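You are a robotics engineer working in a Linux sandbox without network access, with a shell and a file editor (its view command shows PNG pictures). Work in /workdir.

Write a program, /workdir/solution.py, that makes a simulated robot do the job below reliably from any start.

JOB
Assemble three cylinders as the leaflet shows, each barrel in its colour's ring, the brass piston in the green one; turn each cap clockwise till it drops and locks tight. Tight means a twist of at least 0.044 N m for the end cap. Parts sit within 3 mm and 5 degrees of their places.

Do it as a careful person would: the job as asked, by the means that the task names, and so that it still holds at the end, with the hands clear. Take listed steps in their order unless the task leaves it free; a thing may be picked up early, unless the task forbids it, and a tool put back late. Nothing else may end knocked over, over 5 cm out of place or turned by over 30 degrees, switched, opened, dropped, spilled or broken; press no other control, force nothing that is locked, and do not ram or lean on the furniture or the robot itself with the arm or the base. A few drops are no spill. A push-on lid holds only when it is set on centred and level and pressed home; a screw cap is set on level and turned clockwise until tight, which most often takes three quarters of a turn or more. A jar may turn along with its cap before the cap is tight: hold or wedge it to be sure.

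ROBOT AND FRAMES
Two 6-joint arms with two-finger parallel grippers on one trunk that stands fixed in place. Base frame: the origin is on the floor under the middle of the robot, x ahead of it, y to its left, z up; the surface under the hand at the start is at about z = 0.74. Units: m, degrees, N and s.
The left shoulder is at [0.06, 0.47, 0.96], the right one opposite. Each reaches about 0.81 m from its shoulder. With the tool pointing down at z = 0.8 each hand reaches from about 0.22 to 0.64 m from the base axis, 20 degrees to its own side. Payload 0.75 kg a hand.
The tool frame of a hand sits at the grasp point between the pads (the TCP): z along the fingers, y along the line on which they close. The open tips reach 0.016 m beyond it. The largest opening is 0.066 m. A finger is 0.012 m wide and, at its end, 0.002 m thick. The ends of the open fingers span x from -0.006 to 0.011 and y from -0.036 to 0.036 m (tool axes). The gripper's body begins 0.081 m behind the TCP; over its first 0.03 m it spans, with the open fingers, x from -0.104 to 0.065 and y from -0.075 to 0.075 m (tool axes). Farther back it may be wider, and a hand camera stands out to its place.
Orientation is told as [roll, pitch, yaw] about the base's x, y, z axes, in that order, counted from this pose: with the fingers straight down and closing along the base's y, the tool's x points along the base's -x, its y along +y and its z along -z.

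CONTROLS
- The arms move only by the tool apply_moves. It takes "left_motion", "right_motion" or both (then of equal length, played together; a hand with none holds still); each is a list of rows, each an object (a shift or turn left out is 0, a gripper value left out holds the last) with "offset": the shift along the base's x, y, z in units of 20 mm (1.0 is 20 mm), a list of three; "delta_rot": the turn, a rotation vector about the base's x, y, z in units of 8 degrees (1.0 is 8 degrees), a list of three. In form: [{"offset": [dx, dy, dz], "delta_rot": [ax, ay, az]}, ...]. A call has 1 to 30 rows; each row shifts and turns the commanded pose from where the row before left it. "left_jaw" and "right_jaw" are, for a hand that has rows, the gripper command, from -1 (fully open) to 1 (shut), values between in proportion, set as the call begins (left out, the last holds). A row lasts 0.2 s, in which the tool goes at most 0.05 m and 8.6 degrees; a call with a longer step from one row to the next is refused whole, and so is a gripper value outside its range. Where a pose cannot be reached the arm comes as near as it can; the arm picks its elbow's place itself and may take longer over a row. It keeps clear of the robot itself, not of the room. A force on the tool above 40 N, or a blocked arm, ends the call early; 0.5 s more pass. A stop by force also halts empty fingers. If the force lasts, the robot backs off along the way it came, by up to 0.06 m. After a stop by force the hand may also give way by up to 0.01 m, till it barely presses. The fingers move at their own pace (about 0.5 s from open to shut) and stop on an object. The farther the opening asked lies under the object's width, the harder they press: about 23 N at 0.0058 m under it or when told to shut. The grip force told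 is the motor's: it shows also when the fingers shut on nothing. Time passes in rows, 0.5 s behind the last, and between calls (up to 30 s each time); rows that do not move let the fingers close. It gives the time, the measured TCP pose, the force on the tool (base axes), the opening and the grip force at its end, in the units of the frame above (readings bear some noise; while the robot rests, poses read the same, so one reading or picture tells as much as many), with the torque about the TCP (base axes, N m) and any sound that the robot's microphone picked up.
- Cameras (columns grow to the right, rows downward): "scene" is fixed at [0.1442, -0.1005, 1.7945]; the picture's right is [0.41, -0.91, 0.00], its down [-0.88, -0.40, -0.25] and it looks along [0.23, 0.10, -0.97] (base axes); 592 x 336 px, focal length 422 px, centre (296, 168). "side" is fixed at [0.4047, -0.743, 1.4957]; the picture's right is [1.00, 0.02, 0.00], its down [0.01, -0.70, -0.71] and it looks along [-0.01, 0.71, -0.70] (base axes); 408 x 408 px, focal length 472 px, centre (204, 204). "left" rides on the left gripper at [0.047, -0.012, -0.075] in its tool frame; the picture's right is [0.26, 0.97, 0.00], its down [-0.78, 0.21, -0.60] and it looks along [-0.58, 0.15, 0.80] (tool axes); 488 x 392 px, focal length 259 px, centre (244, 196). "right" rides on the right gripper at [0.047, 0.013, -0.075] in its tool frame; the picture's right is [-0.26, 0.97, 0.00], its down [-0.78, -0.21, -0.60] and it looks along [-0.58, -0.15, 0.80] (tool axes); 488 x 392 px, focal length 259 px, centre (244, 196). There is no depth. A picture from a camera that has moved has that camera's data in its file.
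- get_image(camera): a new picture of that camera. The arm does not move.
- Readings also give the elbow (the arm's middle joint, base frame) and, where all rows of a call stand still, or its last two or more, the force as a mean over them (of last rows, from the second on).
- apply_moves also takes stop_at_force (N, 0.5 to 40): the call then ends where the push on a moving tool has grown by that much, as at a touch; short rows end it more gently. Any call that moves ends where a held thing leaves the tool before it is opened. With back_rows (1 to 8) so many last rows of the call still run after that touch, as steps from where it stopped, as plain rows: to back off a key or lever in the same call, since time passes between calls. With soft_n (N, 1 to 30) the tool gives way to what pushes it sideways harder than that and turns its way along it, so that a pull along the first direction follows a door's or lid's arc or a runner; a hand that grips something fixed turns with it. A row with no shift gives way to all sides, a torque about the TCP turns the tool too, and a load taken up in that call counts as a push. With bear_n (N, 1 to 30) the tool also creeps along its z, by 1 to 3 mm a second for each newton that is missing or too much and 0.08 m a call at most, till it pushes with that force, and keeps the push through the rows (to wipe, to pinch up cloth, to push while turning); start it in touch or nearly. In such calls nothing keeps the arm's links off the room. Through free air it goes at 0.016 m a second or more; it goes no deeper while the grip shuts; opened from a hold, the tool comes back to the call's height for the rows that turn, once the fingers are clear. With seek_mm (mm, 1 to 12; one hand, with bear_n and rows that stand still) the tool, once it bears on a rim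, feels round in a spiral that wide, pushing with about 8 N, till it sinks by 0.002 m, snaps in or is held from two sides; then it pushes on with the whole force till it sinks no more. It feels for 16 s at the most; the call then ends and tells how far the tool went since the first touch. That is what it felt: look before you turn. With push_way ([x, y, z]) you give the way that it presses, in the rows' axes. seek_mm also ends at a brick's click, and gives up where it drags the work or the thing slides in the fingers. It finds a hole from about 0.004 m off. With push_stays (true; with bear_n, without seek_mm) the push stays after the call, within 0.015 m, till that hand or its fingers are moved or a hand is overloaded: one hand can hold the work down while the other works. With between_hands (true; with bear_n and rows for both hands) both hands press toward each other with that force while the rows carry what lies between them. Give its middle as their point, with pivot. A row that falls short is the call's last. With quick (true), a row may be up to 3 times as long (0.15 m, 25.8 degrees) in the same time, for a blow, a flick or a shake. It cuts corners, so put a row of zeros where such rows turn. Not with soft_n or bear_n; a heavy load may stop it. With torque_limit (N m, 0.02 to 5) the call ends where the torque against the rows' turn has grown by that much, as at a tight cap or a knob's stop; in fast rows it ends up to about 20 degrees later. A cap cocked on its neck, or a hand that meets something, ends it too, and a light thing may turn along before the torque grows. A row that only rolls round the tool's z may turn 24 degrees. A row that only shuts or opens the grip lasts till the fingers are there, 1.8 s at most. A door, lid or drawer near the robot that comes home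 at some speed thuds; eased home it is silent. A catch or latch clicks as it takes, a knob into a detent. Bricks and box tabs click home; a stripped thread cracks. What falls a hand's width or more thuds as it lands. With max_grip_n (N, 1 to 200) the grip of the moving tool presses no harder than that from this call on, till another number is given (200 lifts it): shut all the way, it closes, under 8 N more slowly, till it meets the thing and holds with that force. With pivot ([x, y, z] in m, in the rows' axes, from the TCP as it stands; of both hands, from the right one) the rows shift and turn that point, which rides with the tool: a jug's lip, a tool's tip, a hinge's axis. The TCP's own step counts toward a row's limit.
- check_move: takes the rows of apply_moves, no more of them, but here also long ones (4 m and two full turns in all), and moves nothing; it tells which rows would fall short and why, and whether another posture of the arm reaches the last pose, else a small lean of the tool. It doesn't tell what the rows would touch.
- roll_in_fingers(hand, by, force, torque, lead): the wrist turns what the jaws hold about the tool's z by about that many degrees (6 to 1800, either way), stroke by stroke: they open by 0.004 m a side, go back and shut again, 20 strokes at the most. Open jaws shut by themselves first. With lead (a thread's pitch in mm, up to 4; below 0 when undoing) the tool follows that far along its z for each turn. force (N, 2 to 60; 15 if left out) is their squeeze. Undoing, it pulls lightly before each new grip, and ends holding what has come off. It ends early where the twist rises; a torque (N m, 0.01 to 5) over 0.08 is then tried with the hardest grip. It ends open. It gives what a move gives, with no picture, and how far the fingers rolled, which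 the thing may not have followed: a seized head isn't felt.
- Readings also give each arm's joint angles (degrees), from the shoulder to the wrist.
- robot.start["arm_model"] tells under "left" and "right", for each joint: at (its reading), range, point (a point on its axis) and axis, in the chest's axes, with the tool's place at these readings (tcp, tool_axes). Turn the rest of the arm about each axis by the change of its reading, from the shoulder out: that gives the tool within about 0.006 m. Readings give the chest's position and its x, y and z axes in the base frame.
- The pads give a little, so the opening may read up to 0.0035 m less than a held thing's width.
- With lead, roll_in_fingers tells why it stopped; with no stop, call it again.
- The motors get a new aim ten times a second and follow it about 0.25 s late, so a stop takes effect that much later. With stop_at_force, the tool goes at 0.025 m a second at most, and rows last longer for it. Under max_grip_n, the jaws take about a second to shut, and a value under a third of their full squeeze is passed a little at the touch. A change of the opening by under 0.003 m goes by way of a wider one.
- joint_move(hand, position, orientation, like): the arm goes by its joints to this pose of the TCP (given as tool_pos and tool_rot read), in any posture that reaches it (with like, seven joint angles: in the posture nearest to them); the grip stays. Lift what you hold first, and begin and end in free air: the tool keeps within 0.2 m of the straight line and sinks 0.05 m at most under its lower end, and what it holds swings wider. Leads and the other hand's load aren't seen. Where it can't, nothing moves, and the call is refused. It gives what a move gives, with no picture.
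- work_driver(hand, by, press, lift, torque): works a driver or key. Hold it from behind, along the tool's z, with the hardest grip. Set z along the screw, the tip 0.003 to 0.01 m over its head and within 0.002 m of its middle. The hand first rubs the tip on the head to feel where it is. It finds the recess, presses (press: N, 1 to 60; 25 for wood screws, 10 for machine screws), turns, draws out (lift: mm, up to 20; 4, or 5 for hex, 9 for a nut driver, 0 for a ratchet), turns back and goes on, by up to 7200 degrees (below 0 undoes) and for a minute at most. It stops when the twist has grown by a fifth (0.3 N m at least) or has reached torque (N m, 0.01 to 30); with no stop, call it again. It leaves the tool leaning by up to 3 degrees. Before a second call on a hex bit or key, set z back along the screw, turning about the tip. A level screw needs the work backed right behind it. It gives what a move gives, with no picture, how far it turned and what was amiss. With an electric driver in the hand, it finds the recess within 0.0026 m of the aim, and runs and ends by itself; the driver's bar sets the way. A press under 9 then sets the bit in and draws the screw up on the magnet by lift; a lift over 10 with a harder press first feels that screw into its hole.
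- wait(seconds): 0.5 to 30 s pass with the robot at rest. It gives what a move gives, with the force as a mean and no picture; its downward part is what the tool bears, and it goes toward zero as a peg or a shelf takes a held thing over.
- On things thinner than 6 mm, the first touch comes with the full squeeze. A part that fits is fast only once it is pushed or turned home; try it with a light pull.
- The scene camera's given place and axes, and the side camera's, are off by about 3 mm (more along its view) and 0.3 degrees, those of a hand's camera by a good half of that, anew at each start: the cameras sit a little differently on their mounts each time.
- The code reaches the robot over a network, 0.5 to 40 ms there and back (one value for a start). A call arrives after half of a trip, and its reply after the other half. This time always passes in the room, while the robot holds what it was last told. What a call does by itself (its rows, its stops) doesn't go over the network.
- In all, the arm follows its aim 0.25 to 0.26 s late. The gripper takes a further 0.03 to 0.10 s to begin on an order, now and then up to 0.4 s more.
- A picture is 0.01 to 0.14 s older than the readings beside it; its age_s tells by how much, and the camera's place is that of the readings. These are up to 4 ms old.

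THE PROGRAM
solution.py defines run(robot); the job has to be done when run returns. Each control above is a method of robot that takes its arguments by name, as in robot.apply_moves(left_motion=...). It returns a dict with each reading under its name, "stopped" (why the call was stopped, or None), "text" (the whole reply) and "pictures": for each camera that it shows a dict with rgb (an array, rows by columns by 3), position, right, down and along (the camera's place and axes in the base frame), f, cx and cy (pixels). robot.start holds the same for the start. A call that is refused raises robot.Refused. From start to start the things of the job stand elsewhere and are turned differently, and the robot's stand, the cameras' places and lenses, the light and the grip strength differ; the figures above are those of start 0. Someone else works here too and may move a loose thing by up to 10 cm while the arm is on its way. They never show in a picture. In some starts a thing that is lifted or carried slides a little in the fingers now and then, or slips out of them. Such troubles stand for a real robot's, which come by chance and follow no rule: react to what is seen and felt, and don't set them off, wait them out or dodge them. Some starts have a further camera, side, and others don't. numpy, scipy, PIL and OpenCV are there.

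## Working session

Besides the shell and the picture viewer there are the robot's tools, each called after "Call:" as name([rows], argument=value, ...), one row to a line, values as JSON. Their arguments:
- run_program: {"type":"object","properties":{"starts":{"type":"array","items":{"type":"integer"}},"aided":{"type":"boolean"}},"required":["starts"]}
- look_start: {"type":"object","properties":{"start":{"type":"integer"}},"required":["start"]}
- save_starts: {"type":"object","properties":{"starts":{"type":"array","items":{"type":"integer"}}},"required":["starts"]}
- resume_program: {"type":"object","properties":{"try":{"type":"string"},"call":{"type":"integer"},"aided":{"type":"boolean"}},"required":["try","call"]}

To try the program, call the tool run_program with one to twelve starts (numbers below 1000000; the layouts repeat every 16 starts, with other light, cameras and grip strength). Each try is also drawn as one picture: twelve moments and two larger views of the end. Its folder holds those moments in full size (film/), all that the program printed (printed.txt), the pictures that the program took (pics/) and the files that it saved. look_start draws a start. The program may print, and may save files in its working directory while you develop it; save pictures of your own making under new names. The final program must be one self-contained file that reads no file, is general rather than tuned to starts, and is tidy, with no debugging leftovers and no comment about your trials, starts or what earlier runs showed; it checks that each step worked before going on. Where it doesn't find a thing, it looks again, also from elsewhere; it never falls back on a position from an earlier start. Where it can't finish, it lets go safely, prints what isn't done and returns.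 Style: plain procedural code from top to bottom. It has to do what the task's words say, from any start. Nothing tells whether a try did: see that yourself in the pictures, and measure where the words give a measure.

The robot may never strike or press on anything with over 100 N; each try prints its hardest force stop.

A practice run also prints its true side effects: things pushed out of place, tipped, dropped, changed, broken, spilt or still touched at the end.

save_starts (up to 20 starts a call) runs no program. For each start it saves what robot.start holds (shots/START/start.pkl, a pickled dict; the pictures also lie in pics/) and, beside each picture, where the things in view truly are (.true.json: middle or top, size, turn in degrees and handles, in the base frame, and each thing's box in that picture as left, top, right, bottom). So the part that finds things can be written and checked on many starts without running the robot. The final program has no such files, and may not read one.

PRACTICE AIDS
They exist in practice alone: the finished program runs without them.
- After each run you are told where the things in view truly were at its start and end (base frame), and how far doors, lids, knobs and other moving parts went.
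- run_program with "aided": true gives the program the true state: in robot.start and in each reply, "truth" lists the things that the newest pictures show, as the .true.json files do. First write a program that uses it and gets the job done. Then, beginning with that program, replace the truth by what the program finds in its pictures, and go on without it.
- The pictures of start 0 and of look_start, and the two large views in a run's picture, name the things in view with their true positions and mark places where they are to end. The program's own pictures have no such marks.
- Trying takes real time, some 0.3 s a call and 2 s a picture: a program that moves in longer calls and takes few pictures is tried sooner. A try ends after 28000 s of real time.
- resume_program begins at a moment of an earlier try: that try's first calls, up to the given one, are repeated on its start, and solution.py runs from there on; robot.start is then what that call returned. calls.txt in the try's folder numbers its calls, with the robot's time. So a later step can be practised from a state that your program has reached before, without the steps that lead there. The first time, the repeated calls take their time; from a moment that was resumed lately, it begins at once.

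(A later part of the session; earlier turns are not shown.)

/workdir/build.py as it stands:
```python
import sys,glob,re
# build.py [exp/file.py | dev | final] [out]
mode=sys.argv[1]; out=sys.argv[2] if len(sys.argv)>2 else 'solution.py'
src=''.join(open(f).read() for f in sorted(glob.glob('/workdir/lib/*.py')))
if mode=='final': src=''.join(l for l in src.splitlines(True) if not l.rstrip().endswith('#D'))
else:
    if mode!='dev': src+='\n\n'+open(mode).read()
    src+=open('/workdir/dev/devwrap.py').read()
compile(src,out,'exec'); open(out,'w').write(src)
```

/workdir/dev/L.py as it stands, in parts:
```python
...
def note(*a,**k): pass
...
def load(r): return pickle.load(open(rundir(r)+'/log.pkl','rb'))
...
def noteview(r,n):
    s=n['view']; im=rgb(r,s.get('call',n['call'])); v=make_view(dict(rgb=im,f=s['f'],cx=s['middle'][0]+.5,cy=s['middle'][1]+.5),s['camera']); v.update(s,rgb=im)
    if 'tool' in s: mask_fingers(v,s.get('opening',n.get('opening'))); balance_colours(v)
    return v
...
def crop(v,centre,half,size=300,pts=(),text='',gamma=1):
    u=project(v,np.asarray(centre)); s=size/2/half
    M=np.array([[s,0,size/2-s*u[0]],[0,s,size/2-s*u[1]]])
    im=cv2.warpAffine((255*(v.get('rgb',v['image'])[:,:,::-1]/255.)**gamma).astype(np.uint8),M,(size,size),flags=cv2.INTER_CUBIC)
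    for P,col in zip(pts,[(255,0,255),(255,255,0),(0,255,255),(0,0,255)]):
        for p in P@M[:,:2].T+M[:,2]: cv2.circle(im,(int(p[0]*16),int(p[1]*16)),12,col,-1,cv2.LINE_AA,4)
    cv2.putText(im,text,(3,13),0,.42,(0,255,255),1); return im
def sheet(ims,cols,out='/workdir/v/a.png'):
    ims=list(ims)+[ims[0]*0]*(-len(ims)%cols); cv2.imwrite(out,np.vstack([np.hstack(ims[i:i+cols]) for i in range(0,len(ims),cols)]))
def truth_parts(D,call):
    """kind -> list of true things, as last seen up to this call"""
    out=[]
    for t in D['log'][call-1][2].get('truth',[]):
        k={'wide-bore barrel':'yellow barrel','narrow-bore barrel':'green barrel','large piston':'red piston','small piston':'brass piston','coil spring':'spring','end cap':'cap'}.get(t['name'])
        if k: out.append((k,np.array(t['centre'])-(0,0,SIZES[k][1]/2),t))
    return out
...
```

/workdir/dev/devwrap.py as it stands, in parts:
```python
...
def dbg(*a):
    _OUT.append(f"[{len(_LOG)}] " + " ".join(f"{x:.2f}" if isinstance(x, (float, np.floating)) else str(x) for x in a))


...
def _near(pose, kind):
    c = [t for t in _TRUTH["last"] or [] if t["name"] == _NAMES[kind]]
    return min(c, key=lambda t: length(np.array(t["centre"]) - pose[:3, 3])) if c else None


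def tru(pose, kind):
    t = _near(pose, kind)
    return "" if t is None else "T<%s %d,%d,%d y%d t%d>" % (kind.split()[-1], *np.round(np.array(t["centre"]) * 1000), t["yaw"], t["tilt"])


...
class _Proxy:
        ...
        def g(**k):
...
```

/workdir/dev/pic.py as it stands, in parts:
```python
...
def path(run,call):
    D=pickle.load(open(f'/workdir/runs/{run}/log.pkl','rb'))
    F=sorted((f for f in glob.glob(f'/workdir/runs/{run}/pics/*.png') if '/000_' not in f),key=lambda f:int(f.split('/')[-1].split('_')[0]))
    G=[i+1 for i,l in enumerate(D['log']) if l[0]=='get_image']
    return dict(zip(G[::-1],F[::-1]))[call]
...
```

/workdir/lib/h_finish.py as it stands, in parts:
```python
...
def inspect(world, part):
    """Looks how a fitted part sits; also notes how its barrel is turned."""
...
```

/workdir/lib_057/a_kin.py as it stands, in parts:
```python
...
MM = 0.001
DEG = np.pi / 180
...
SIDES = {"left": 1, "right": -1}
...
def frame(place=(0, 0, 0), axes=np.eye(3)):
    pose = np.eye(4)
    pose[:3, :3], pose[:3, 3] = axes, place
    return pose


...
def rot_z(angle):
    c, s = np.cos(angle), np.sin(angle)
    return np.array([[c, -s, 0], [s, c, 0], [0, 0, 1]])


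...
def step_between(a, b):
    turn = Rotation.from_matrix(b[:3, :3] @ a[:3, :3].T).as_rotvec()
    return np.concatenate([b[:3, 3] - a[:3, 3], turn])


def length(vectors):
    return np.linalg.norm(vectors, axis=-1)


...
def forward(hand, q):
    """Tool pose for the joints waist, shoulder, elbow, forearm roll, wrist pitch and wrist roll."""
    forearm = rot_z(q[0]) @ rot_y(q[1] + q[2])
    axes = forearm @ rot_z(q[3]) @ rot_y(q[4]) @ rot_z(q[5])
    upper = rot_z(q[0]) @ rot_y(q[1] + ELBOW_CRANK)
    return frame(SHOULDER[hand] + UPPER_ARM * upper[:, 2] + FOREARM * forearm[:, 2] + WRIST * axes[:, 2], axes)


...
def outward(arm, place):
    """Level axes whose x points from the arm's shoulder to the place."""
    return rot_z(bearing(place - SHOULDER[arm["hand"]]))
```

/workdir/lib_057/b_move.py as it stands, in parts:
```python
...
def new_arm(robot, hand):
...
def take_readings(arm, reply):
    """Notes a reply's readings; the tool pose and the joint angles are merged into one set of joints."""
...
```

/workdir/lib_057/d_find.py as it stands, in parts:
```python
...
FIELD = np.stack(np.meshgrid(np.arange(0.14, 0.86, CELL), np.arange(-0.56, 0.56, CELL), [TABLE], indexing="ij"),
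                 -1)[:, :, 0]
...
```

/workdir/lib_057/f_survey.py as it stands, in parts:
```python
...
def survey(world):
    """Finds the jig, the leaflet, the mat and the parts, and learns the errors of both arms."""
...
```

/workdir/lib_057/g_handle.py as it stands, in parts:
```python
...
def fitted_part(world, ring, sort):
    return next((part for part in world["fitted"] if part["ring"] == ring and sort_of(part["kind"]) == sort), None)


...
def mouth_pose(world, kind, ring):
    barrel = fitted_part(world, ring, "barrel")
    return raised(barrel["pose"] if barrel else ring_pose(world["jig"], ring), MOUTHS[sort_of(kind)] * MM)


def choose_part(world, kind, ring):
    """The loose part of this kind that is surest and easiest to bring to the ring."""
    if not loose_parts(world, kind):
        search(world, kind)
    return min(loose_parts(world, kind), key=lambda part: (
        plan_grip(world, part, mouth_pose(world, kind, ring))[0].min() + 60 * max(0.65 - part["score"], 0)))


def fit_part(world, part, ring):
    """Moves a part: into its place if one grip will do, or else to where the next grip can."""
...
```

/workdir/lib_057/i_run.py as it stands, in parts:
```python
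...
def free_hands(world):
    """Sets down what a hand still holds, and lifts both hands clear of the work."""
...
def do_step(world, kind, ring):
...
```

```bash
cd /workdir/dev; python3 t91.py 059 053; grep -n -E 'NOTE o|slide |after' ../runs/059_start409/dbg.txt | cut -c1-150; python3 - <<'EOF'
import pickle,numpy as np
for x in pickle.load(open('spr.pkl','rb')):
    if np.hypot(*x['end'][:2])>2.1: print(x['r'],x['dy'],x['pre'].round(1),x['post'].round(1),x['end'].round(1),x['bend'].round(1))
EOF
```

```text
art300 yellow 401:(-1,0) 435:(-1,1) 436:(0,1) 457:(0,0) 465:(1,0) 469:(0,1) 478:(1,0) 486:(1,-1) 489:(1,0) | 435r 467t 487t 528r
art301 yellow 426:(1,0) 462:(0,0) 488:(1,0) 489:(1,-1) 494:(1,0) 495:(0,0) 499:(0,-1) 500:(1,-1) 511:(0,-1) 512:(0,0) 514:(-1,-1) 516:(0,0) 517:(-1,0) 518:(0,0) 519:(0,-1) | 465r 498t 518t 551r
art301 white 608:(-1,0) 646:(0,0) 647:(0,1) 650:(0,0) 665:(1,-1) 696:(0,-1) 699:(-1,0) 700:(0,0) 701:(-1,-1) 709:(-1,0) 710:(0,0) 711:(0,-1) 714:(-1,-1) 715:(-1,0) 716:(-1,-1) 717:(-1,0) 720:(-1,1) | 647r 663n 699t 719t
art304 yellow 454:(0,1) 498:(-1,1) 519:(-1,2) 525:(0,2) 526:(0,1) 528:(0,2) 538:(0,1) 539:(0,2) 543:(1,2) 546:(1,1) 547:(2,1) 548:(2,0) 550:(1,1) | 495r 526t 548t
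art304 white 640:(0,0) 671:(1,0) 675:(-1,1) 702:(0,1) 707:(-1,1) 712:(0,1) 714:(0,2) 715:(0,1) 716:(1,2) 717:(1,1) 724:(0,0) | 672r 705t 722t
art305 yellow 674:(1,0) 718:(0,-1) 719:(0,-2) 720:(0,-1) 722:(1,-1) 723:(0,-1) 724:(1,-1) 749:(0,0) 751:(0,-1) 764:(-1,-1) | 722r 755t 771t
art305 white 889:(-1,0) 939:(-1,1) 940:(0,1) 945:(-1,1) 946:(0,1) 948:(0,2) 951:(-1,1) 965:(0,1) 967:(0,2) 969:(1,2) 970:(1,1) 977:(1,0) | 918r 949t 975t
art309 white 827:(-1,-1) 863:(0,-1) 892:(-1,-2) 912:(-1,-1) 919:(-1,-2) 920:(-2,-1) 922:(-3,0) 923:(-2,0) 924:(-3,-1) 928:(-3,0) 929:(-2,0) 932:(-2,1) 933:(-2,2) 936:(-1,2) 939:(0,2) 940:(-1,2) | 861r 878n 890n 922t 938t
art313 yellow 453:(0,1) 493:(0,0) 529:(1,0) 530:(0,1) 531:(1,1) 532:(1,0) 545:(0,0) 546:(1,0) 550:(0,0) 551:(1,-1) 552:(0,0) | 498r 531t 550t
art313 white 643:(0,0) 672:(0,1) 676:(2,-1) 696:(3,-1) 699:(2,-1) 702:(2,-2) 703:(1,-2) 705:(0,-3) 709:(0,-2) 715:(-1,-2) 718:(-2,-2) 719:(-2,-1) | 673r 703t 719t
314174 yellow 476:(0,-1) 493:(-1,1) 513:(-2,1) 517:(-1,1) 520:(-1,2) 521:(0,2) 523:(-1,2) 527:(0,1) 531:(1,1) 535:(2,1) 538:(2,0) 539:(2,1) | 490r 521t 537t 574r
314174 white 621:(0,1) 662:(1,1) 664:(-1,2) 688:(-1,3) 691:(0,3) 698:(1,3) 701:(1,2) 702:(2,2) 704:(2,1) 706:(2,0) | 661r 691t 707t
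314175 white 573:(-1,-1) 607:(0,-1) 608:(-1,-1) 643:(-2,0) 644:(-1,0) 645:(-1,1) 663:(0,2) 664:(0,1) | 606r 617n 646t 666t
314179 yellow 401:(0,2) 435:(1,2) 438:(0,2) 457:(-1,2) 460:(0,2) 462:(-1,2) 464:(0,1) 467:(1,1) 468:(1,2) 480:(2,1) 481:(1,1) 483:(1,0) 487:(2,0) | 435r 467t 486t 523r
314179 white 570:(1,0) 631:(2,1) 632:(2,0) 634:(1,0) 640:(1,-1) 641:(1,0) 642:(1,-1) 646:(1,0) 648:(1,-1) 649:(0,-1) 651:(0,-2) 653:(0,-1) 654:(-1,-1) | 606r 640t 656t
t40004 yellow 502:(-1,1) 545:(0,1) 558:(0,2) 580:(0,1) 587:(1,1) 589:(2,1) 591:(1,1) 598:(2,1) 600:(2,0) 605:(2,-1) 607:(1,-1) 608:(2,-1) | 547r 558n 589t 608t
t40004 white 697:(0,-1) 728:(-1,-1) 759:(-1,0) 772:(-1,1) 775:(0,1) | 728r 758t 774t
art400 yellow 436:(0,1) 449:(0,2) 453:(0,3) 476:(0,2) 479:(0,3) 480:(-1,3) 481:(0,3) 483:(0,2) 485:(1,2) 486:(2,2) 526:(3,-1) | 450r 485t 503t
art400 white 589:(0,0) 635:(0,-2) 637:(0,-1) 665:(0,0) 666:(-1,0) 669:(-1,-1) 674:(-1,0) 677:(-1,1) 682:(0,2) 685:(-1,1) | 623r 635n 667t 683t
art401 yellow 628:(1,1) 668:(1,0) 669:(0,1) 693:(1,1) 696:(0,1) 703:(1,0) 715:(1,1) 720:(1,0) 726:(1,-1) 727:(1,0) | 671r 703t 725t
art402 yellow 413:(0,-1) 467:(-1,-1) 490:(0,-1) 497:(-1,-1) 498:(-1,0) 500:(0,0) 501:(-1,0) 507:(0,0) 514:(0,1) | 456r 467n 499t 517t
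art403 yellow 440:(-1,-1) 458:(0,-2) 474:(1,-1) 477:(1,-2) 478:(0,-2) 482:(-1,-2) 485:(-1,-1) 502:(-1,-2) 503:(-1,-1) 504:(-2,-1) 506:(-2,0) 510:(-2,1) 511:(-1,1) 512:(-2,1) | 452r 484t 510t 539r
art403 white 592:(0,1) 625:(-2,1) 652:(-1,1) 654:(-1,2) 659:(0,2) 666:(1,1) | 622r 653t 669t
art404 yellow 439:(0,2) 480:(0,1) 503:(1,1) 513:(2,1) 515:(1,1) 521:(1,0) 523:(2,0) 524:(1,-1) | 482r 513t 529t
art405 yellow 437:(1,1) 477:(0,1) 488:(1,0) 530:(1,-1) 534:(0,-1) | 476r 488n 518t 535t
art405 white 635:(1,0) 670:(0,0) 673:(1,1) 693:(1,0) 699:(1,1) 700:(1,0) 701:(0,0) 702:(1,0) 719:(1,-1) 720:(0,0) 721:(0,-1) 723:(-1,-1) 724:(0,0) 725:(-1,-1) | 670r 702t 723t
art406 white 578:(1,0) 620:(1,1) 621:(0,0) 622:(0,2) 633:(1,2) 662:(2,1) 664:(1,0) 671:(2,0) 672:(2,1) 673:(2,0) 678:(1,-1) 681:(0,-1) | 619r 633n 662t 679t
art407 yellow 444:(1,-1) 488:(0,-3) 490:(0,-2) 514:(0,-1) 518:(-1,-1) 522:(-2,-1) 528:(-2,-2) 529:(-2,-1) 530:(-1,-1) 531:(-1,0) 534:(-2,0) 535:(-1,1) 538:(-1,2) 540:(-2,1) | 476r 488n 521t 538t 571r
art407 white 641:(0,-1) 688:(0,0) 725:(-1,0) 731:(0,0) 733:(-1,0) 737:(-1,1) 740:(0,1) 743:(-1,1) | 671r 688n 723t 741t
art408 yellow 463:(1,1) 504:(0,1) 506:(0,0) 532:(0,1) 538:(0,0) 539:(1,0) 541:(1,-1) 550:(1,0) 553:(0,-1) | 505r 540t 559t
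art409 yellow 626:(1,0) 678:(1,1) 699:(1,0) 705:(1,1) 707:(1,0) 722:(0,-1) 727:(-1,-1) 728:(0,-1) | 666r 678n 709t 727t
art409 white 829:(-1,0) 864:(1,3) 865:(1,2) 882:(1,3) 888:(2,2) 891:(2,1) 897:(3,1) 901:(3,0) 903:(2,-1) 906:(1,-1) 907:(1,-2) 909:(0,-3) | 861r 891t 907t
art410 yellow 393:(1,0) 471:(1,-1) 472:(1,0) 477:(2,-1) 478:(1,-1) 479:(1,0) 480:(1,-1) 481:(0,-1) 485:(-1,-1) 488:(0,-2) 489:(-1,-1) | 436r 470t 487t
art410 white 595:(0,-1) 628:(1,0) 639:(0,0) 649:(1,-1) 650:(0,-1) 671:(1,-1) 678:(0,0) 682:(-1,0) 689:(0,0) 696:(-1,0) 697:(-1,1) 700:(-1,0) | 628r 639r 649n 680t 698t
205:[532] NOTE o1.0
226:[571] NOTE o0.4
248:[610] NOTE o1.8
251:[613]  slide right -27.00 280.00 [-0.4  1.8 -0. ] T<spring 470,-112,769 y-172 t0>
256:[628]    after T<spring 469,-110,769 y-172 t0> T<barrel 470,-110,766 y-37 t0>
259:[630] NOTE o1.0
059_start400 0.08 [-2. -2. 11.] [-0.  1.  0.] [ 3. -1.  0.] [-0.  0. -3.]
059_start403 0.08 [-0. -4. 10.] [-1. -1.  0.] [-2.  1.  0.] [-0.  0. -3.]
059_start407 0.08 [-1. -1.  7.] [-1. -1.  0.] [-2.  1.  0.] [-0.  0. -3.]
059_start409 -0.08 [ 1. -1. 12.] [-0. -2.  0.] [-0. -3.  0.] [-0.  0. -3.]
```

```bash
cd /workdir/dev; cat > t92.py <<'EOF'
from L import *
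for a in sys.argv[1:]:
    r,lo,hi,x,y=a.split(','); D=load(r); c=np.array([float(x),float(y),.754]); print('==',r)
    for i in range(int(lo),int(hi)+1):
        n,k,R=D['log'][i-1]; h='left' if 'left_motion' in k or k.get('camera')=='left' else 'right'
        s=''
        for nm in ('wide-bore barrel','large piston','coil spring','end cap'):
            for t in R.get('truth',[]):
                o=(np.array(t['centre'])-c)*1000
                if t['name']==nm and length(o[:2])<8: s+=' %s(%d,%d,%d y%d t%d)'%(nm.split()[-1][0],*np.round(o),t['yaw'],t['tilt'])
        print(i,len(k.get(h+'_motion',[])),'%s'%k.get('max_grip_n',''),'w%.1f'%(R[h+'_grip_width']*1000),np.round(R[h+'_force']).astype(int),s,R.get('sound') or '')
EOF
python3 t92.py 059_start409,857,865,.47,-.11 059_start400,446,454,.47,0 053_start313,670,677,.47,-.11 059_start403,620,626,.42,-.16 059_start406,617,623,.47,-.16 059_start407,486,491,.37,-.05
```

```text
== 059_start409
857 1  w38.5 [-1  1  1]  b(0,0,12 y-37 t0) p(-1,0,13 y-149 t0) s(-1,0,15 y-172 t0) c(1,0,34 y-114 t2) 
858 1  w38.5 [-2 -2  1]  b(0,0,12 y-37 t0) p(-1,0,13 y-149 t0) s(-1,0,15 y-172 t0) c(-1,-1,32 y-113 t3) 
859 1  w38.5 [0 0 1]  b(0,0,12 y-37 t0) p(-1,0,13 y-149 t0) s(-1,0,15 y-172 t0) c(1,-1,30 y-114 t3) 
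860 1  w38.5 [1 2 1]  b(0,0,12 y-37 t0) p(-1,0,13 y-149 t0) s(-1,0,15 y-172 t0) c(0,-1,29 y-113 t3) 
861 1  w38.5 [-2 -1  3]  b(0,0,13 y-37 t0) p(-1,0,14 y-149 t0) s(-1,0,16 y-172 t0) c(-1,-2,29 y-114 t3) 
862 1  w38.5 [0 0 1]  b(0,0,13 y-37 t0) p(-1,0,14 y-149 t0) s(-1,0,16 y-172 t0) c(-1,-1,29 y-115 t3) 
863 4 3 w39.5 [0 1 0]  b(0,0,13 y-37 t0) p(-1,0,14 y-149 t0) s(-1,0,16 y-172 t0) c(-1,-1,29 y-115 t3) 
864 6 200 w47.4 [0 1 0]  b(0,0,12 y-37 t0) p(0,1,13 y-148 t0) s(1,3,15 y-172 t0) c(0,0,25 y-116 t0) 
865 10  w47.4 [ 0  1 -3]  b(0,0,12 y-38 t0) p(0,1,13 y-148 t0) s(1,2,15 y-172 t0) c(0,0,25 y-116 t0) 
== 059_start400
446 1  w38.1 [1 2 1]  b(-1,0,12 y-177 t0) p(-1,0,13 y112 t0) s(0,1,15 y-24 t0) c(-2,-1,30 y110 t2) 
447 1  w38.1 [-4 -4  2]  b(-1,0,13 y-177 t1) p(-1,0,14 y112 t1) s(0,1,16 y-24 t1) c(-2,-2,29 y109 t2) 
448 1  w38.1 [-3 -2  2]  b(0,0,12 y-176 t0) p(0,0,13 y112 t0) s(0,1,15 y-24 t0) c(-1,-1,29 y110 t2) 
449 1  w38.1 [1 1 1]  b(0,1,12 y-176 t0) p(0,0,13 y113 t0) s(0,2,15 y-24 t0) c(0,0,29 y109 t2) 
450 1  w38.1 [-2 -1  3]  b(0,0,13 y-175 t0) p(-1,0,14 y113 t0) s(0,2,16 y-23 t0) c(-1,-1,29 y110 t2) 
451 1  w38.1 [-1 -2  1]  b(0,0,13 y-175 t0) p(-1,0,14 y113 t0) s(0,2,16 y-23 t0) c(-1,-1,29 y110 t2) 
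452 4 3 w39.2 [-1 -2  0]  b(-1,0,13 y-175 t1) p(-1,0,14 y113 t1) s(0,2,16 y-23 t1) c(-1,-1,29 y110 t2) 
453 6 200 w47.0 [-3 -2  1]  b(0,0,12 y-174 t0) p(0,1,13 y115 t0) s(0,3,15 y-21 t0) c(0,0,25 y113 t0) 
454 10  w47.0 [ 0  0 -2]  b(0,0,12 y-174 t0) p(0,1,13 y115 t0) s(0,3,15 y-21 t0) c(0,0,25 y113 t0) 
== 053_start313
670 1  w38.7 [-2 -1  1]  b(0,0,12 y-14 t0) p(-1,0,13 y-147 t0) s(0,0,15 y-175 t0) c(0,-1,31 y-90 t3) 
671 1  w38.7 [-2 -2  0]  b(0,0,12 y-14 t0) p(-1,0,13 y-147 t0) s(0,0,15 y-175 t0) c(-1,-1,29 y-92 t3) 
672 1  w38.7 [1 1 6]  b(0,0,12 y-14 t0) p(0,1,13 y-146 t0) s(0,1,15 y-175 t0) c(0,0,28 y-90 t3) 
673 1  w38.7 [-1  0  4]  b(0,0,12 y-14 t0) p(0,1,13 y-147 t0) s(0,1,15 y-175 t0) c(0,0,28 y-92 t3) 
674 1  w38.7 [0 1 1]  b(0,0,12 y-14 t0) p(0,1,13 y-147 t0) s(0,1,15 y-175 t0) c(0,0,28 y-92 t3) 
675 4 3 w39.4 [-1  0  0]  b(0,0,13 y-14 t0) p(0,1,14 y-147 t0) s(0,1,16 y-175 t0) c(0,0,28 y-92 t3) 
676 6 200 w47.3 [-1  0 -1]  b(0,0,12 y-14 t0) p(0,0,13 y-146 t0) s(2,-1,15 y-174 t0) c(0,0,25 y-90 t0) 
677 10  w47.3 [ 0  0 -2]  b(0,0,12 y-14 t0) p(0,0,13 y-146 t0) s(2,-1,15 y-174 t0) c(0,0,25 y-90 t0) 
== 059_start403
620 1  w38.0 [-1 -1  2]  b(1,0,12 y127 t0) p(1,0,13 y157 t0) s(0,1,15 y29 t0) c(0,0,30 y-67 t2) 
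621 1  w38.0 [ 0 -1  1]  b(1,0,12 y127 t0) p(1,0,13 y157 t0) s(0,1,15 y29 t0) c(0,0,29 y-66 t2) 
622 1  w38.0 [-1 -2  6]  b(1,0,12 y127 t0) p(1,1,13 y157 t0) s(0,1,15 y29 t0) c(0,1,29 y-67 t2) 
623 1  w38.0 [-1  0  2]  b(0,0,13 y127 t0) p(0,0,14 y157 t0) s(0,1,16 y29 t0) c(0,0,29 y-67 t2) 
624 4 3 w38.9 [0 0 0]  b(0,0,12 y127 t0) p(0,0,13 y157 t0) s(0,1,15 y29 t0) c(1,1,30 y-67 t2) 
625 6 200 w46.8 [1 1 1]  b(-1,0,12 y127 t0) p(-1,0,13 y157 t0) s(-2,1,15 y30 t0) c(-1,0,25 y-71 t0) 
626 10  w46.8 [ 0  1 -2]  b(-1,0,12 y127 t0) p(-1,0,13 y157 t0) s(-2,1,15 y30 t0) c(-1,0,25 y-71 t0) 
== 059_start406
617 1  w38.2 [2 0 2]  b(0,0,12 y-88 t0) p(1,-1,13 y8 t0) s(1,0,15 y16 t0) c(2,1,31 y-44 t3) 
618 1  w38.2 [-2 -1  3]  b(0,0,13 y-89 t1) p(1,0,14 y7 t1) s(1,0,16 y16 t1) c(0,0,30 y-46 t2) 
619 1  w38.2 [0 0 4]  b(0,0,13 y-90 t1) p(0,0,14 y6 t1) s(1,0,16 y15 t1) c(2,1,30 y-44 t3) 
620 1  w38.2 [2 2 2]  b(0,1,13 y-90 t1) p(1,0,14 y6 t1) s(1,1,16 y14 t1) c(2,2,30 y-44 t3) 
621 4 3 w38.9 [-1 -1  0]  b(0,0,13 y-90 t1) p(0,0,14 y6 t1) s(0,0,16 y14 t1) c(2,1,30 y-44 t3) 
622 6 200 w47.1 [0 0 0]  b(0,0,12 y-89 t0) p(0,1,13 y3 t0) s(0,2,15 y15 t0) c(-1,-1,28 y-52 t4) 
623 10  w47.1 [ 0  0 -2]  b(0,0,12 y-89 t0) p(0,1,13 y3 t0) s(0,2,15 y15 t0) c(-1,-1,28 y-52 t4) 
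== 059_start407
486 1  w57.7 [1 0 0]  b(0,0,12 y69 t0) p(1,0,13 y41 t0) s(1,-1,15 y161 t0) c(1,0,28 y-128 t4) 
487 1  w57.7 [-1  0  0]  b(0,0,12 y69 t0) p(1,0,13 y41 t0) s(1,-1,15 y161 t0) c(1,0,28 y-128 t4) 
488 8 3 w39.7 [-2 -1  0]  b(0,-1,13 y69 t2) p(0,-1,14 y41 t2) s(0,-3,16 y162 t2) c(0,-1,27 y-128 t4) 
489 1  w39.7 [-1 -2  0]  b(0,-1,13 y69 t2) p(0,-1,14 y41 t2) s(0,-3,16 y162 t2) c(0,-1,27 y-128 t4) 
490 6 200 w47.4 [-1 -2  1]  b(0,0,12 y69 t0) p(0,-1,13 y41 t0) s(0,-2,15 y162 t0) c(0,0,25 y-128 t0) 
491 10  w47.4 [ 1  1 -2]  b(0,0,12 y69 t0) p(0,-1,13 y41 t0) s(0,-2,15 y162 t0) c(0,0,25 y-128 t0) 
```

```bash
cd /workdir/dev; cat > t93.py <<'EOF'
from L import *
import re
from collections import defaultdict
G=defaultdict(list)
for d in sorted(sum([glob.glob('/workdir/runs/%s*'%a) for a in sys.argv[1:]],[])):
    r=d.split('/')[-1]; D=load(r); LG=D['log']
    def st(i,c=None):
        T=[] if isinstance(LG[i][2],str) else LG[i][2].get('truth',[])
        return {t['name'].split()[-1]:t for t in T if length(np.array(t['centre'][:2])-c)<.008}
    for i,(n,k,R) in enumerate(LG):
        if n!='apply_moves' or k.get('max_grip_n')!=3: continue
        h='left' if 'left_motion' in k else 'right'
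        B=[t for t in R['truth'] if 'barrel' in t['name']]
        if not B: continue
        c=np.array(min(B,key=lambda t:length(np.array(t['centre'][:2])-R[h+'_tool_pos'][:2]))['centre'][:2])
        j=next(j for j in range(i,len(LG)) if LG[j][1].get('max_grip_n')==200)
        a,b=st(i-1,c),st(j+1,c)
        if 'cap' not in a or 'cap' not in b: continue
        z=lambda s:round(s['cap']['centre'][2]*1000-754)
        sh=round(float(length(np.array(a['spring']['centre'][:2])-b['spring']['centre'][:2])*1000),1) if 'spring' in a and 'spring' in b and 'wide' in a['barrel']['name'] else None
        G[('nudge' if len(k[h+'_motion'])==8 else 'set',z(a),z(b))].append((sh,a['cap']['tilt']))
for k in sorted(G): print(k,len(G[k]),'tilt %.1f'%np.mean([x[1] for x in G[k]]),sorted(x[0] for x in G[k] if x[0] is not None))
EOF
python3 t93.py 053 059; echo; cd ..; ls exp
```

```text
('nudge', 25, 25) 1 tilt 0.0 []
('nudge', 28, 25) 23 tilt 4.4 [0.0, 0.0, 1.0, 1.0, 1.0, 1.0, 1.0, 1.0, 1.0, 1.0, 1.0, 1.0, 1.0, 1.4, 1.4, 1.4, 1.4, 1.4]
('nudge', 28, 28) 3 tilt 4.3 [0.0, 0.0]
('nudge', 28, 29) 1 tilt 6.0 []
('nudge', 29, 25) 1 tilt 1.0 []
('nudge', 29, 28) 1 tilt 6.0 []
('nudge', 29, 29) 2 tilt 0.0 []
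('set', 26, 25) 3 tilt 2.0 [0.0, 0.0, 1.0]
('set', 27, 25) 2 tilt 1.0 []
('set', 28, 25) 23 tilt 1.2 [0.0, 0.0, 0.0, 0.0, 0.0, 1.0, 1.0, 1.0, 1.0, 1.4, 2.2, 2.2, 2.8]
('set', 28, 28) 2 tilt 2.0 [0.0, 1.0]
('set', 29, 25) 14 tilt 1.9 [0.0, 0.0, 0.0, 0.0, 0.0, 1.0, 2.0, 2.2, 2.8]
('set', 29, 28) 21 tilt 1.2 [0.0, 0.0, 0.0, 0.0, 0.0, 0.0, 0.0, 0.0, 0.0, 0.0, 1.0, 1.0, 1.0, 1.0, 1.0]
('set', 29, 29) 3 tilt 1.0 []
('set', 30, 28) 1 tilt 3.0 [1.4]

cm.py
drop.py
drops.py
e1.py
e1run.py
e2.py
inject.py
r.py
slide.py
x.py
x1.py
x2.py
x3.py
```

```bash
cd /workdir/dev; cat > t94.py <<'EOF'
from L import *
out=[]
for d in sorted(sum([glob.glob('/workdir/runs/%s*'%a) for a in sys.argv[1:]],[])):
    if not os.path.exists(d+'/log.pkl'): continue
    r=d.split('/')[-1]; D=load(r); S={}
    for l in D['log']:
        T=[] if isinstance(l[2],str) else l[2].get('truth',[])
        for b in T:
            if b['name']=='wide-bore barrel' and abs(b['centre'][2]-.7665)<.001:
                s={t['name'].split()[-1]:t for t in T if length(np.array(t['centre'][:2])-b['centre'][:2])<.008}
                if len(s)==4 and s['cap']['centre'][2]<.7805:
                    c=np.round(b['centre'][:2],2); p=np.array(s['spring']['centre'][:2])
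                    S.setdefault(tuple(c),{})[b['yaw']]=[length(p-q)*1000 for q in (c,b['centre'][:2],s['piston']['centre'][:2])]+[length(c-b['centre'][:2])*1000]
    for c,v in S.items():
        if len(v)>=8:
            a=np.array(list(v.values())); out.append((*np.sqrt(np.maximum((a**2).mean(0)-[1/6,1/3,1/3,0],0)),len(v),r))
out.sort(key=lambda x:-x[1]); print(len(out))
for o in out[:22]: print('jig %.2f barrel %.2f piston %.2f | b-jig %.2f n%d %s'%o)
EOF
python3 t94.py 03 04 05
```

```text
180
jig 2.89 barrel 2.93 piston 1.99 | b-jig 0.75 n16 035_start6
jig 2.32 barrel 2.77 piston 1.94 | b-jig 0.82 n18 033_start3
jig 2.38 barrel 2.76 piston 1.73 | b-jig 0.75 n18 040_start44
jig 2.78 barrel 2.75 piston 1.89 | b-jig 0.33 n18 034_start0
jig 2.74 barrel 2.73 piston 1.70 | b-jig 0.82 n18 059_start409
jig 2.61 barrel 2.62 piston 1.76 | b-jig 0.47 n9 059_start400
jig 2.64 barrel 2.60 piston 1.96 | b-jig 0.00 n17 033_start9
jig 2.34 barrel 2.56 piston 1.79 | b-jig 0.94 n17 041_start59
jig 2.74 barrel 2.55 piston 1.82 | b-jig 0.49 n17 037_start39
jig 2.60 barrel 2.55 piston 2.02 | b-jig 0.34 n17 053_start314174
jig 2.70 barrel 2.52 piston 1.80 | b-jig 0.54 n17 045_start23003
jig 2.71 barrel 2.50 piston 1.88 | b-jig 0.59 n17 040_start50
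jig 2.74 barrel 2.44 piston 1.89 | b-jig 0.62 n18 037_start38
jig 2.46 barrel 2.43 piston 1.78 | b-jig 0.00 n18 036_start1
jig 2.52 barrel 2.37 piston 1.95 | b-jig 0.91 n17 045_start29011
jig 2.20 barrel 2.31 piston 1.57 | b-jig 0.83 n16 045_start25012
jig 2.29 barrel 2.31 piston 1.80 | b-jig 0.24 n18 033_start8
jig 2.19 barrel 2.25 piston 1.36 | b-jig 0.69 n17 041_start61
jig 2.27 barrel 2.22 piston 1.75 | b-jig 0.41 n18 053_start313
jig 2.34 barrel 2.20 piston 1.07 | b-jig 0.91 n17 034_start12
jig 2.85 barrel 2.20 piston 1.93 | b-jig 0.88 n18 037_start39
jig 2.35 barrel 2.17 piston 1.91 | b-jig 0.42 n17 033_start11
```

```bash
cd /workdir/dev; cat > t95.py <<'EOF'
from L import *
r='058_start337';D=load(r);ims=[]
for n in D['notes']:
    if n['tag']=='examine' and n['call'] in (753,756,758,826,828,837,846,888):
        v=noteview(r,n); P=[t for k,q,t in truth_parts(D,n['view']['call']) if k=='cap' and t['tilt']>90][0]['centre']
        P=n['fits'][0][1][:3,3]+(0,0,.005) if n['call']<800 else np.array(P)+(0,-.008,-.003)
        ims.append(crop(v,P,259*.027/length(P-v['camera'][:3,3]),320,text=str(n['call'])))
sheet(ims,4)
EOF
python3 t95.py
```

```text
(no output)
```

View /workdir/v/a.png

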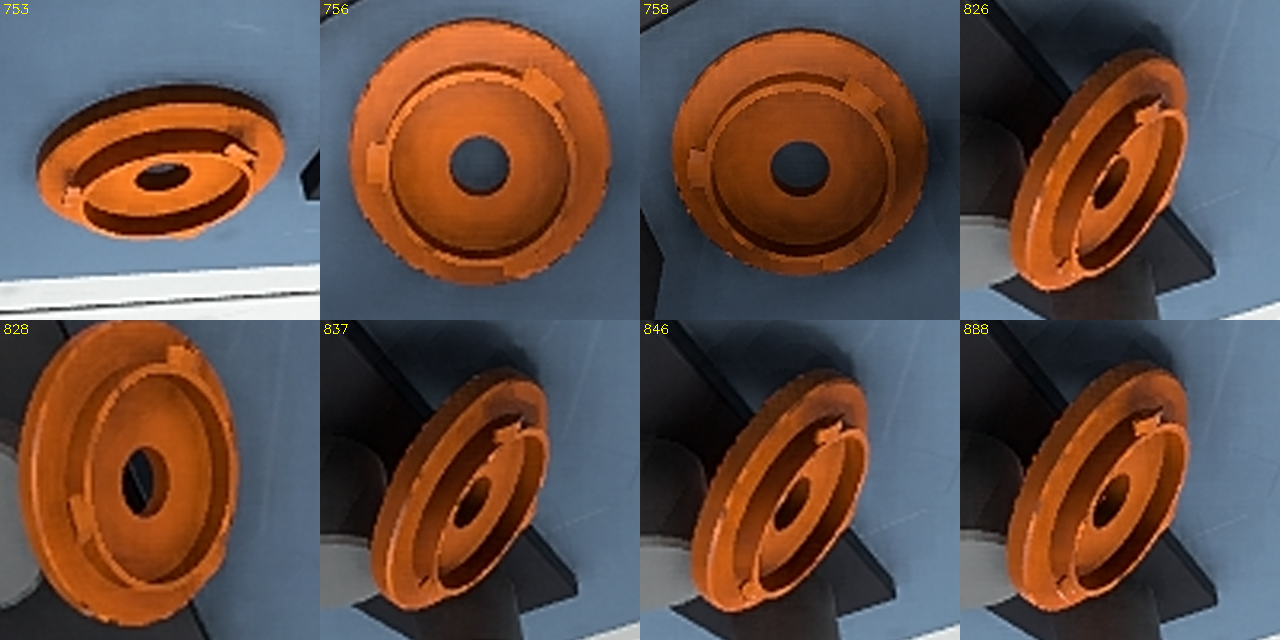

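```bash
cd /workdir/dev; cat > t96.py <<'EOF'
from L import *
X=[]
for d in sorted(sum([glob.glob('/workdir/runs/%s*'%a) for a in sys.argv[1:]],[])):
    r=d.split('/')[-1]; D=load(r); LG=D['log']
    for n in D['notes']:
        if n['tag']=='lower' and n['kind']=='cap':
            i=n['call']-1; j=i-len(n['trail']); h='left' if 'left_motion' in LG[i][1] else 'right'
            P=[]
            for c in (j,i):
                a={'hand':h}; take_readings(a,LG[c][2]); P.append(forward(h,a['q']))
            O=outward(a,n['place']); g=lambda c,nm:min([t for t in LG[c][2]['truth'] if nm in t['name']],key=lambda t:length(np.array(t['centre'])-n['place']))
            k=max(c for c in range(j,i+1) if g(c,'end cap')['centre'][2]>.7835)
            off=lambda c:((np.array(g(c,'end cap')['centre'])-g(c,'barrel')['centre'])@O)[:2]*1000
            X.append([*(step_between(*P)[3:]@O)[:2]/DEG,g(j,'end cap')['tilt'],g(i,'end cap')['tilt'],*off(k),*off(i),g(i,'end cap')['centre'][2]*1000-783,n['trail'][-1][2],*n['trail'][k-j-1][:2]])
X=np.array(X); print('turn r,t | tilt0 tilt1 | off before r,t | off end | ztrue zbelieved | believed off before'); print(X.mean(0)); print(X.std(0)); print(np.std(X[:,4:6]-X[:,10:12],0),np.std(X[:,8]-X[:,9]))
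EOF
python3 t96.py 053 059; cat ../exp/slide.py | head -30
```

```text
def run(robot):
    global CENTRED
    world = {"robot": robot, "arms": [new_arm(robot, hand) for hand in SIDES], "jig": None, "leaflet": None,
             "mat": np.zeros(FIELD.shape[:2]), "stand": [], "loose": [], "fitted": [], "misses": [], "vain searches": 0, "relays": 0}
    survey(world)
    world["lost at"] = world["jig"][:3, 3]; CENTRED = 9
    for ring in ("yellow", "white"):
        for kind in (ring + " barrel", "red piston", "spring"): do_step(world, kind, ring)
        part = fitted_part(world, ring, "spring")
        for i in range(10):
            o = part["offset"]; goal = np.zeros(3) if length(o) > 1.5 * MM else 2.6 * MM * rot_z(2.4 * i)[:, 0]
            part["test"] = goal
            slide_spring(world, part, goal - o)
            state = inspect(world, part)[0]; R = rot_z(bearing(goal - o))
            dbg("RESULT", "in" if not goal.any() else "out", state, "%.1f" % (length(goal - o) / MM), ((part["offset"] - o) @ R / MM)[:2].round(1))Traceback (most recent call last):
  File "/workdir/dev/t96.py", line 10, in <module>
    a={'hand':h}; take_readings(a,LG[c][2]); P.append(forward(h,a['q']))
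                  ~~~~~~~~~~~~~^^^^^^^^^^^^
  File "<string>", line 165, in take_readings
KeyError: 'right_tool_rot'
```

```bash
cd /workdir/dev; sed -i "s/take_readings(a,LG\[c\]\[2\])/take_readings(a,LG[c-(LG[c][0]=='get_image')][2])/" t96.py; python3 t96.py 053 059
```

```text
turn r,t | tilt0 tilt1 | off before r,t | off end | ztrue zbelieved | believed off before
[ 0.02  0.1   1.34  1.4  -0.39  0.03 -0.22 -0.02 -0.63 -0.99 -0.26  0.05]
[0.22 0.22 0.91 0.88 1.01 0.69 0.93 0.66 0.81 0.75 0.8  0.36]
[0.9  0.62] 0.47649971913410116
```

```bash
cd /workdir; cat > exp/cap.py <<'EOF'
_lower = lower
VAR = [0]
VARIANTS = [(8, 3.2), (16, 3.2)]


def lower(arm, point, place, depth, sway=np.zeros(3), patience=0):
    if arm["held"] and arm["held"]["kind"] == "cap" and depth < 4 * MM:
        patience, depth = VARIANTS[VAR[0]][0], VARIANTS[VAR[0]][1] * MM
    _lower(arm, point, place, depth, sway, patience)


def run(robot):
    world = {"robot": robot, "arms": [new_arm(robot, hand) for hand in SIDES], "jig": None, "leaflet": None,
             "mat": np.zeros(FIELD.shape[:2]), "stand": [], "loose": [], "fitted": [], "misses": [], "vain searches": 0, "relays": 0}
    survey(world)
    world["lost at"] = world["jig"][:3, 3]; rng = np.random.default_rng(1)
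    for ring in ("yellow", "white"):
        for kind in (ring + " barrel", "red piston", "spring"): do_step(world, kind, ring)
        part = choose_part(world, "cap", ring)
        for i in range(8):
            VAR[0] = i % len(VARIANTS); note("variant", v=VAR[0])
            try:
                fit_part(world, part, ring)
            except RuntimeError as e:
                dbg("TROUBLE", e); free_hands(world); break
            cap = fitted_part(world, ring, "cap")
            if cap is None: part = choose_part(world, "cap", ring); continue
            state = inspect(world, cap)[0]
            t = _near(cap["pose"], "cap"); b = _near(cap["pose"], ring + " barrel")
            dbg("RESULT", VAR[0], state, tru(cap["pose"], "cap"))
            fitted_part(world, ring, "barrel")["pose"][:3, :3] = rot_z((b["yaw"] + 110 + rng.normal()) * DEG)
            place = mouth_pose(world, "cap", ring)[:3, 3] + (0, 0, max(t["centre"][2] - .783, -3 * MM))
            part = {"kind": "cap", "pose": frame(place, rot_z((t["yaw"] + 60 + 2 * rng.normal()) * DEG)), "lugs known": True}
EOF
python3 build.py exp/cap.py; cd dev; sed -i "s/G\[('nudge' if/G[(([n['v'] for n in D['notes'] if n['tag']=='variant' and n['call']<i] or [0])[-1],'nudge' if/" t93.py
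```

```text
(no output)
```

Call:
run_program(starts=[400,403,406,409], aided=true)

```text
start 400: the program ran to its end; ended at 1027 s after 910 calls; force stops 0; side effects: none; picture: runs/060_start400/film.png
truly, at the start (base frame, m): wide-bore barrel middle [0.414, 0.263, 0.752], turned 66.0 degrees; large piston middle [0.331, -0.089, 0.751], turned -131.0 degrees; coil spring middle [0.522, -0.215, 0.748], turned 28.0 degrees; narrow-bore barrel middle [0.373, 0.155, 0.752], turned 6.0 degrees; small piston middle [0.389, -0.115, 0.751], turned -68.0 degrees; coil spring middle [0.65, -0.359, 0.748], turned 99.0 degrees; wide-bore barrel middle [0.388, 0.06, 0.752], turned 67.0 degrees; large piston middle [0.544, -0.128, 0.751], turned 85.0 degrees; coil spring middle [0.563, -0.186, 0.748], turned -47.0 degrees; end cap middle [0.398, -0.223, 0.764], turned -102.0 degrees; end cap middle [0.386, -0.28, 0.764], turned -67.0 degrees; end cap middle [0.374, -0.337, 0.764], turned -32.0 degrees; red tape gun middle [0.459, 0.419, 0.769], turned 10.0 degrees; cap stand middle [0.386, -0.28, 0.752], turned -102.0 degrees; small parts tray middle [0.52, -0.325, 0.744], turned -90.0 degrees; leaflet middle [0.735, -0.088, 0.873], turned -92.0 degrees
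truly, at the end (base frame, m): wide-bore barrel middle [0.47, 0.0, 0.766], turned -117.0 degrees; large piston middle [0.47, -0.001, 0.767], turned 172.0 degrees; coil spring middle [0.47, -0.161, 0.769], turned 39.0 degrees; narrow-bore barrel middle [0.373, 0.155, 0.752], turned 6.0 degrees; small piston middle [0.389, -0.115, 0.751], turned -68.0 degrees; coil spring middle [0.65, -0.359, 0.748], turned 99.0 degrees; wide-bore barrel middle [0.47, -0.16, 0.766], turned 41.0 degrees; large piston middle [0.47, -0.161, 0.767], turned 88.0 degrees; end cap middle [0.47, -0.16, 0.779], turned -148.0 degrees; end cap middle [0.47, 0.0, 0.779], turned 164.0 degrees; end cap middle [0.374, -0.337, 0.764], turned -32.0 degrees; cap stand middle [0.386, -0.28, 0.752], turned -102.0 degrees; small parts tray middle [0.52, -0.325, 0.744], turned -90.0 degrees; leaflet middle [0.735, -0.088, 0.873], turned -92.0 degrees; red tape gun middle [0.459, 0.419, 0.769], turned 10.0 degrees; brown carton back bottom flap middle [0.359, 0.685, 0.751], turned to 0.0 degrees (shut 90.0, open 0.0)
truly, parts that move: brown carton right bottom flap turns from 90 (shut) to 0 (open) degrees: -0 at the start, -0 to -0 on the way, -0 at the end; brown carton right wall turns from 90 (shut) to 0 (open) degrees: 2 at the start, 2 to 2 on the way, 2 at the end; brown carton back bottom flap turns from 90 (shut) to 0 (open) degrees: 0 at the start, 0 to 0 on the way, 0 at the end; brown carton back wall turns from 90 (shut) to 0 (open) degrees: 178 at the start, 178 to 178 on the way, 178 at the end
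calls 910 real 546 cpu 62

start 403: the program ran to its end; ended at 1121 s after 941 calls; force stops 0; side effects: none; picture: runs/060_start403/film.png
truly, at the start (base frame, m): wide-bore barrel middle [0.271, 0.23, 0.752], turned -122.0 degrees; large piston middle [0.285, -0.163, 0.751], turned 89.0 degrees; coil spring middle [0.301, -0.027, 0.748], turned -106.0 degrees; narrow-bore barrel middle [0.358, 0.161, 0.752], turned -130.0 degrees; small piston middle [0.653, -0.324, 0.751], turned -165.0 degrees; coil spring middle [0.469, -0.134, 0.748], turned 21.0 degrees; wide-bore barrel middle [0.512, -0.033, 0.752], turned 161.0 degrees; large piston middle [0.234, -0.198, 0.751], turned 130.0 degrees; coil spring middle [0.504, -0.228, 0.748], turned 5.0 degrees; end cap middle [0.315, -0.223, 0.764], turned -76.0 degrees; end cap middle [0.329, -0.279, 0.764], turned -41.0 degrees; end cap middle [0.342, -0.335, 0.764], turned -6.0 degrees; cap stand middle [0.329, -0.279, 0.752], turned -76.0 degrees; small parts tray middle [0.47, -0.325, 0.744], turned -90.0 degrees; leaflet middle [0.706, -0.033, 0.873], turned -92.0 degrees; red tape gun middle [0.409, 0.419, 0.769], turned 10.0 degrees
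truly, at the end (base frame, m): wide-bore barrel middle [0.42, 0.0, 0.766], turned -162.0 degrees; large piston middle [0.419, 0.0, 0.767], turned -112.0 degrees; coil spring middle [0.419, -0.161, 0.769], turned -111.0 degrees; narrow-bore barrel middle [0.358, 0.161, 0.752], turned -130.0 degrees; small piston middle [0.653, -0.324, 0.751], turned -165.0 degrees; coil spring middle [0.469, -0.134, 0.748], turned 21.0 degrees; wide-bore barrel middle [0.42, -0.16, 0.766], turned 152.0 degrees; large piston middle [0.419, -0.161, 0.767], turned 153.0 degrees; coil spring middle [0.418, 0.001, 0.769], turned 157.0 degrees; end cap middle [0.42, -0.16, 0.78], turned -48.0 degrees; end cap middle [0.329, -0.279, 0.764], turned -41.0 degrees; end cap middle [0.42, 0.0, 0.78], turned -121.0 degrees; cap stand middle [0.329, -0.279, 0.752], turned -76.0 degrees; small parts tray middle [0.47, -0.325, 0.744], turned -90.0 degrees; red tape gun middle [0.409, 0.419, 0.769], turned 10.0 degrees; leaflet middle [0.706, -0.033, 0.873], turned -92.0 degrees
truly, parts that move: brown carton right wall turns from 90 (shut) to 0 (open) degrees: 2 at the start, 2 to 2 on the way, 2 at the end; brown carton right bottom flap turns from 90 (shut) to 0 (open) degrees: -0 at the start, -0 to -0 on the way, -0 at the end
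calls 941 real 591 cpu 71

start 406: the program ran to its end; ended at 1092 s after 955 calls; force stops 0; side effects: none; picture: runs/060_start406/film.png
truly, at the start (base frame, m): wide-bore barrel middle [0.586, -0.059, 0.752], turned 178.0 degrees; large piston middle [0.525, -0.108, 0.751], turned 75.0 degrees; coil spring middle [0.41, 0.045, 0.748], turned 141.0 degrees; narrow-bore barrel middle [0.308, -0.073, 0.752], turned -87.0 degrees; small piston middle [0.387, -0.298, 0.751], turned 52.0 degrees; coil spring middle [0.418, -0.175, 0.748], turned 9.0 degrees; wide-bore barrel middle [0.351, 0.045, 0.752], turned -71.0 degrees; large piston middle [0.723, -0.351, 0.751], turned -25.0 degrees; coil spring middle [0.419, -0.212, 0.748], turned 40.0 degrees; end cap middle [0.324, -0.173, 0.764], turned -101.0 degrees; end cap middle [0.313, -0.23, 0.764], turned -66.0 degrees; end cap middle [0.302, -0.287, 0.764], turned -31.0 degrees; cap stand middle [0.313, -0.23, 0.752], turned -101.0 degrees; small parts tray middle [0.52, -0.325, 0.744], turned -90.0 degrees; red tape gun middle [0.459, 0.419, 0.769], turned 10.0 degrees; black lead middle [0.378, -0.575, 0.743]
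truly, at the end (base frame, m): wide-bore barrel middle [0.47, 0.0, 0.766], turned -160.0 degrees; large piston middle [0.469, 0.001, 0.767], turned 107.0 degrees; coil spring middle [0.471, -0.159, 0.769], turned 86.0 degrees; narrow-bore barrel middle [0.308, -0.073, 0.752], turned -87.0 degrees; small piston middle [0.387, -0.298, 0.751], turned 52.0 degrees; coil spring middle [0.418, -0.175, 0.748], turned 9.0 degrees; wide-bore barrel middle [0.47, -0.16, 0.766], turned -117.0 degrees; large piston middle [0.47, -0.16, 0.767], turned -10.0 degrees; coil spring middle [0.469, 0.003, 0.769], turned 178.0 degrees; end cap middle [0.323, -0.174, 0.764], turned -101.0 degrees; end cap middle [0.47, -0.16, 0.779], turned -64.0 degrees; end cap middle [0.47, 0.0, 0.779], turned 128.0 degrees; cap stand middle [0.312, -0.23, 0.752], turned -101.0 degrees; small parts tray middle [0.52, -0.325, 0.744], turned -90.0 degrees; red tape gun middle [0.459, 0.419, 0.769], turned 10.0 degrees; leaflet middle [0.769, -0.033, 0.873], turned -77.0 degrees
truly, parts that move: brown carton back bottom flap turns from 90 (shut) to 0 (open) degrees: 0 at the start, 0 to 0 on the way, 0 at the end; brown carton right bottom flap turns from 90 (shut) to 0 (open) degrees: -0 at the start, -0 to -0 on the way, -0 at the end; brown carton right wall turns from 90 (shut) to 0 (open) degrees: 2 at the start, 2 to 2 on the way, 2 at the end; brown carton back wall turns from 90 (shut) to 0 (open) degrees: 178 at the start, 178 to 178 on the way, 178 at the end
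calls 955 real 579 cpu 67

start 409: the program ran to its end; ended at 1031 s after 909 calls; force stops 0; side effects: none; picture: runs/060_start409/film.png
truly, at the start (base frame, m): wide-bore barrel middle [0.598, 0.338, 0.752], turned -121.0 degrees; large piston middle [0.293, -0.039, 0.751], turned -56.0 degrees; coil spring middle [0.392, -0.13, 0.748], turned 160.0 degrees; narrow-bore barrel middle [0.36, -0.017, 0.752], turned -38.0 degrees; small piston middle [0.566, -0.073, 0.751], turned -62.0 degrees; coil spring middle [0.54, -0.029, 0.748], turned -175.0 degrees; wide-bore barrel middle [0.381, 0.094, 0.752], turned -7.0 degrees; large piston middle [0.449, -0.17, 0.754], turned -148.0 degrees; end cap middle [0.364, -0.19, 0.764], turned -114.0 degrees; end cap middle [0.341, -0.243, 0.764], turned -79.0 degrees; end cap middle [0.318, -0.297, 0.764], turned -44.0 degrees; cap stand middle [0.341, -0.243, 0.752], turned -114.0 degrees; red tape gun middle [0.459, 0.469, 0.769], turned 10.0 degrees; small parts tray middle [0.52, -0.275, 0.744], turned -90.0 degrees
truly, at the end (base frame, m): wide-bore barrel middle [0.47, 0.05, 0.766], turned -150.0 degrees; large piston middle [0.47, 0.051, 0.767], turned -67.0 degrees; coil spring middle [0.469, -0.108, 0.769], turned 96.0 degrees; narrow-bore barrel middle [0.36, -0.017, 0.752], turned -38.0 degrees; small piston middle [0.566, -0.073, 0.751], turned -62.0 degrees; coil spring middle [0.471, 0.05, 0.769], turned -179.0 degrees; wide-bore barrel middle [0.47, -0.11, 0.766], turned 7.0 degrees; large piston middle [0.469, -0.11, 0.767], turned -144.0 degrees; coil spring middle [0.59, -0.147, 0.748], turned 107.0 degrees; end cap middle [0.47, 0.05, 0.779], turned 16.0 degrees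; end cap middle [0.341, -0.243, 0.764], turned -79.0 degrees; end cap middle [0.47, -0.11, 0.78], turned -64.0 degrees; small parts tray middle [0.52, -0.275, 0.744], turned -90.0 degrees; cap stand middle [0.341, -0.243, 0.752], turned -114.0 degrees; leaflet middle [0.731, -0.134, 0.873], turned -95.0 degrees; red tape gun middle [0.459, 0.469, 0.769], turned 10.0 degrees
truly, parts that move: brown carton right bottom flap turns from 90 (shut) to 0 (open) degrees: -0 at the start, -0 to -0 on the way, -0 at the end; brown carton right wall turns from 90 (shut) to 0 (open) degrees: 2 at the start, 2 to 2 on the way, 2 at the end; brown carton back bottom flap turns from 90 (shut) to 0 (open) degrees: 0 at the start, 0 to 0 on the way, 0 at the end; brown carton back wall turns from 90 (shut) to 0 (open) degrees: 178 at the start, 178 to 178 on the way, 178 at the end; brown carton back top flap turns from 90 (shut) to 0 (open) degrees: 0 at the start, 0 to 0 on the way, 0 at the end
calls 909 real 538 cpu 63
```

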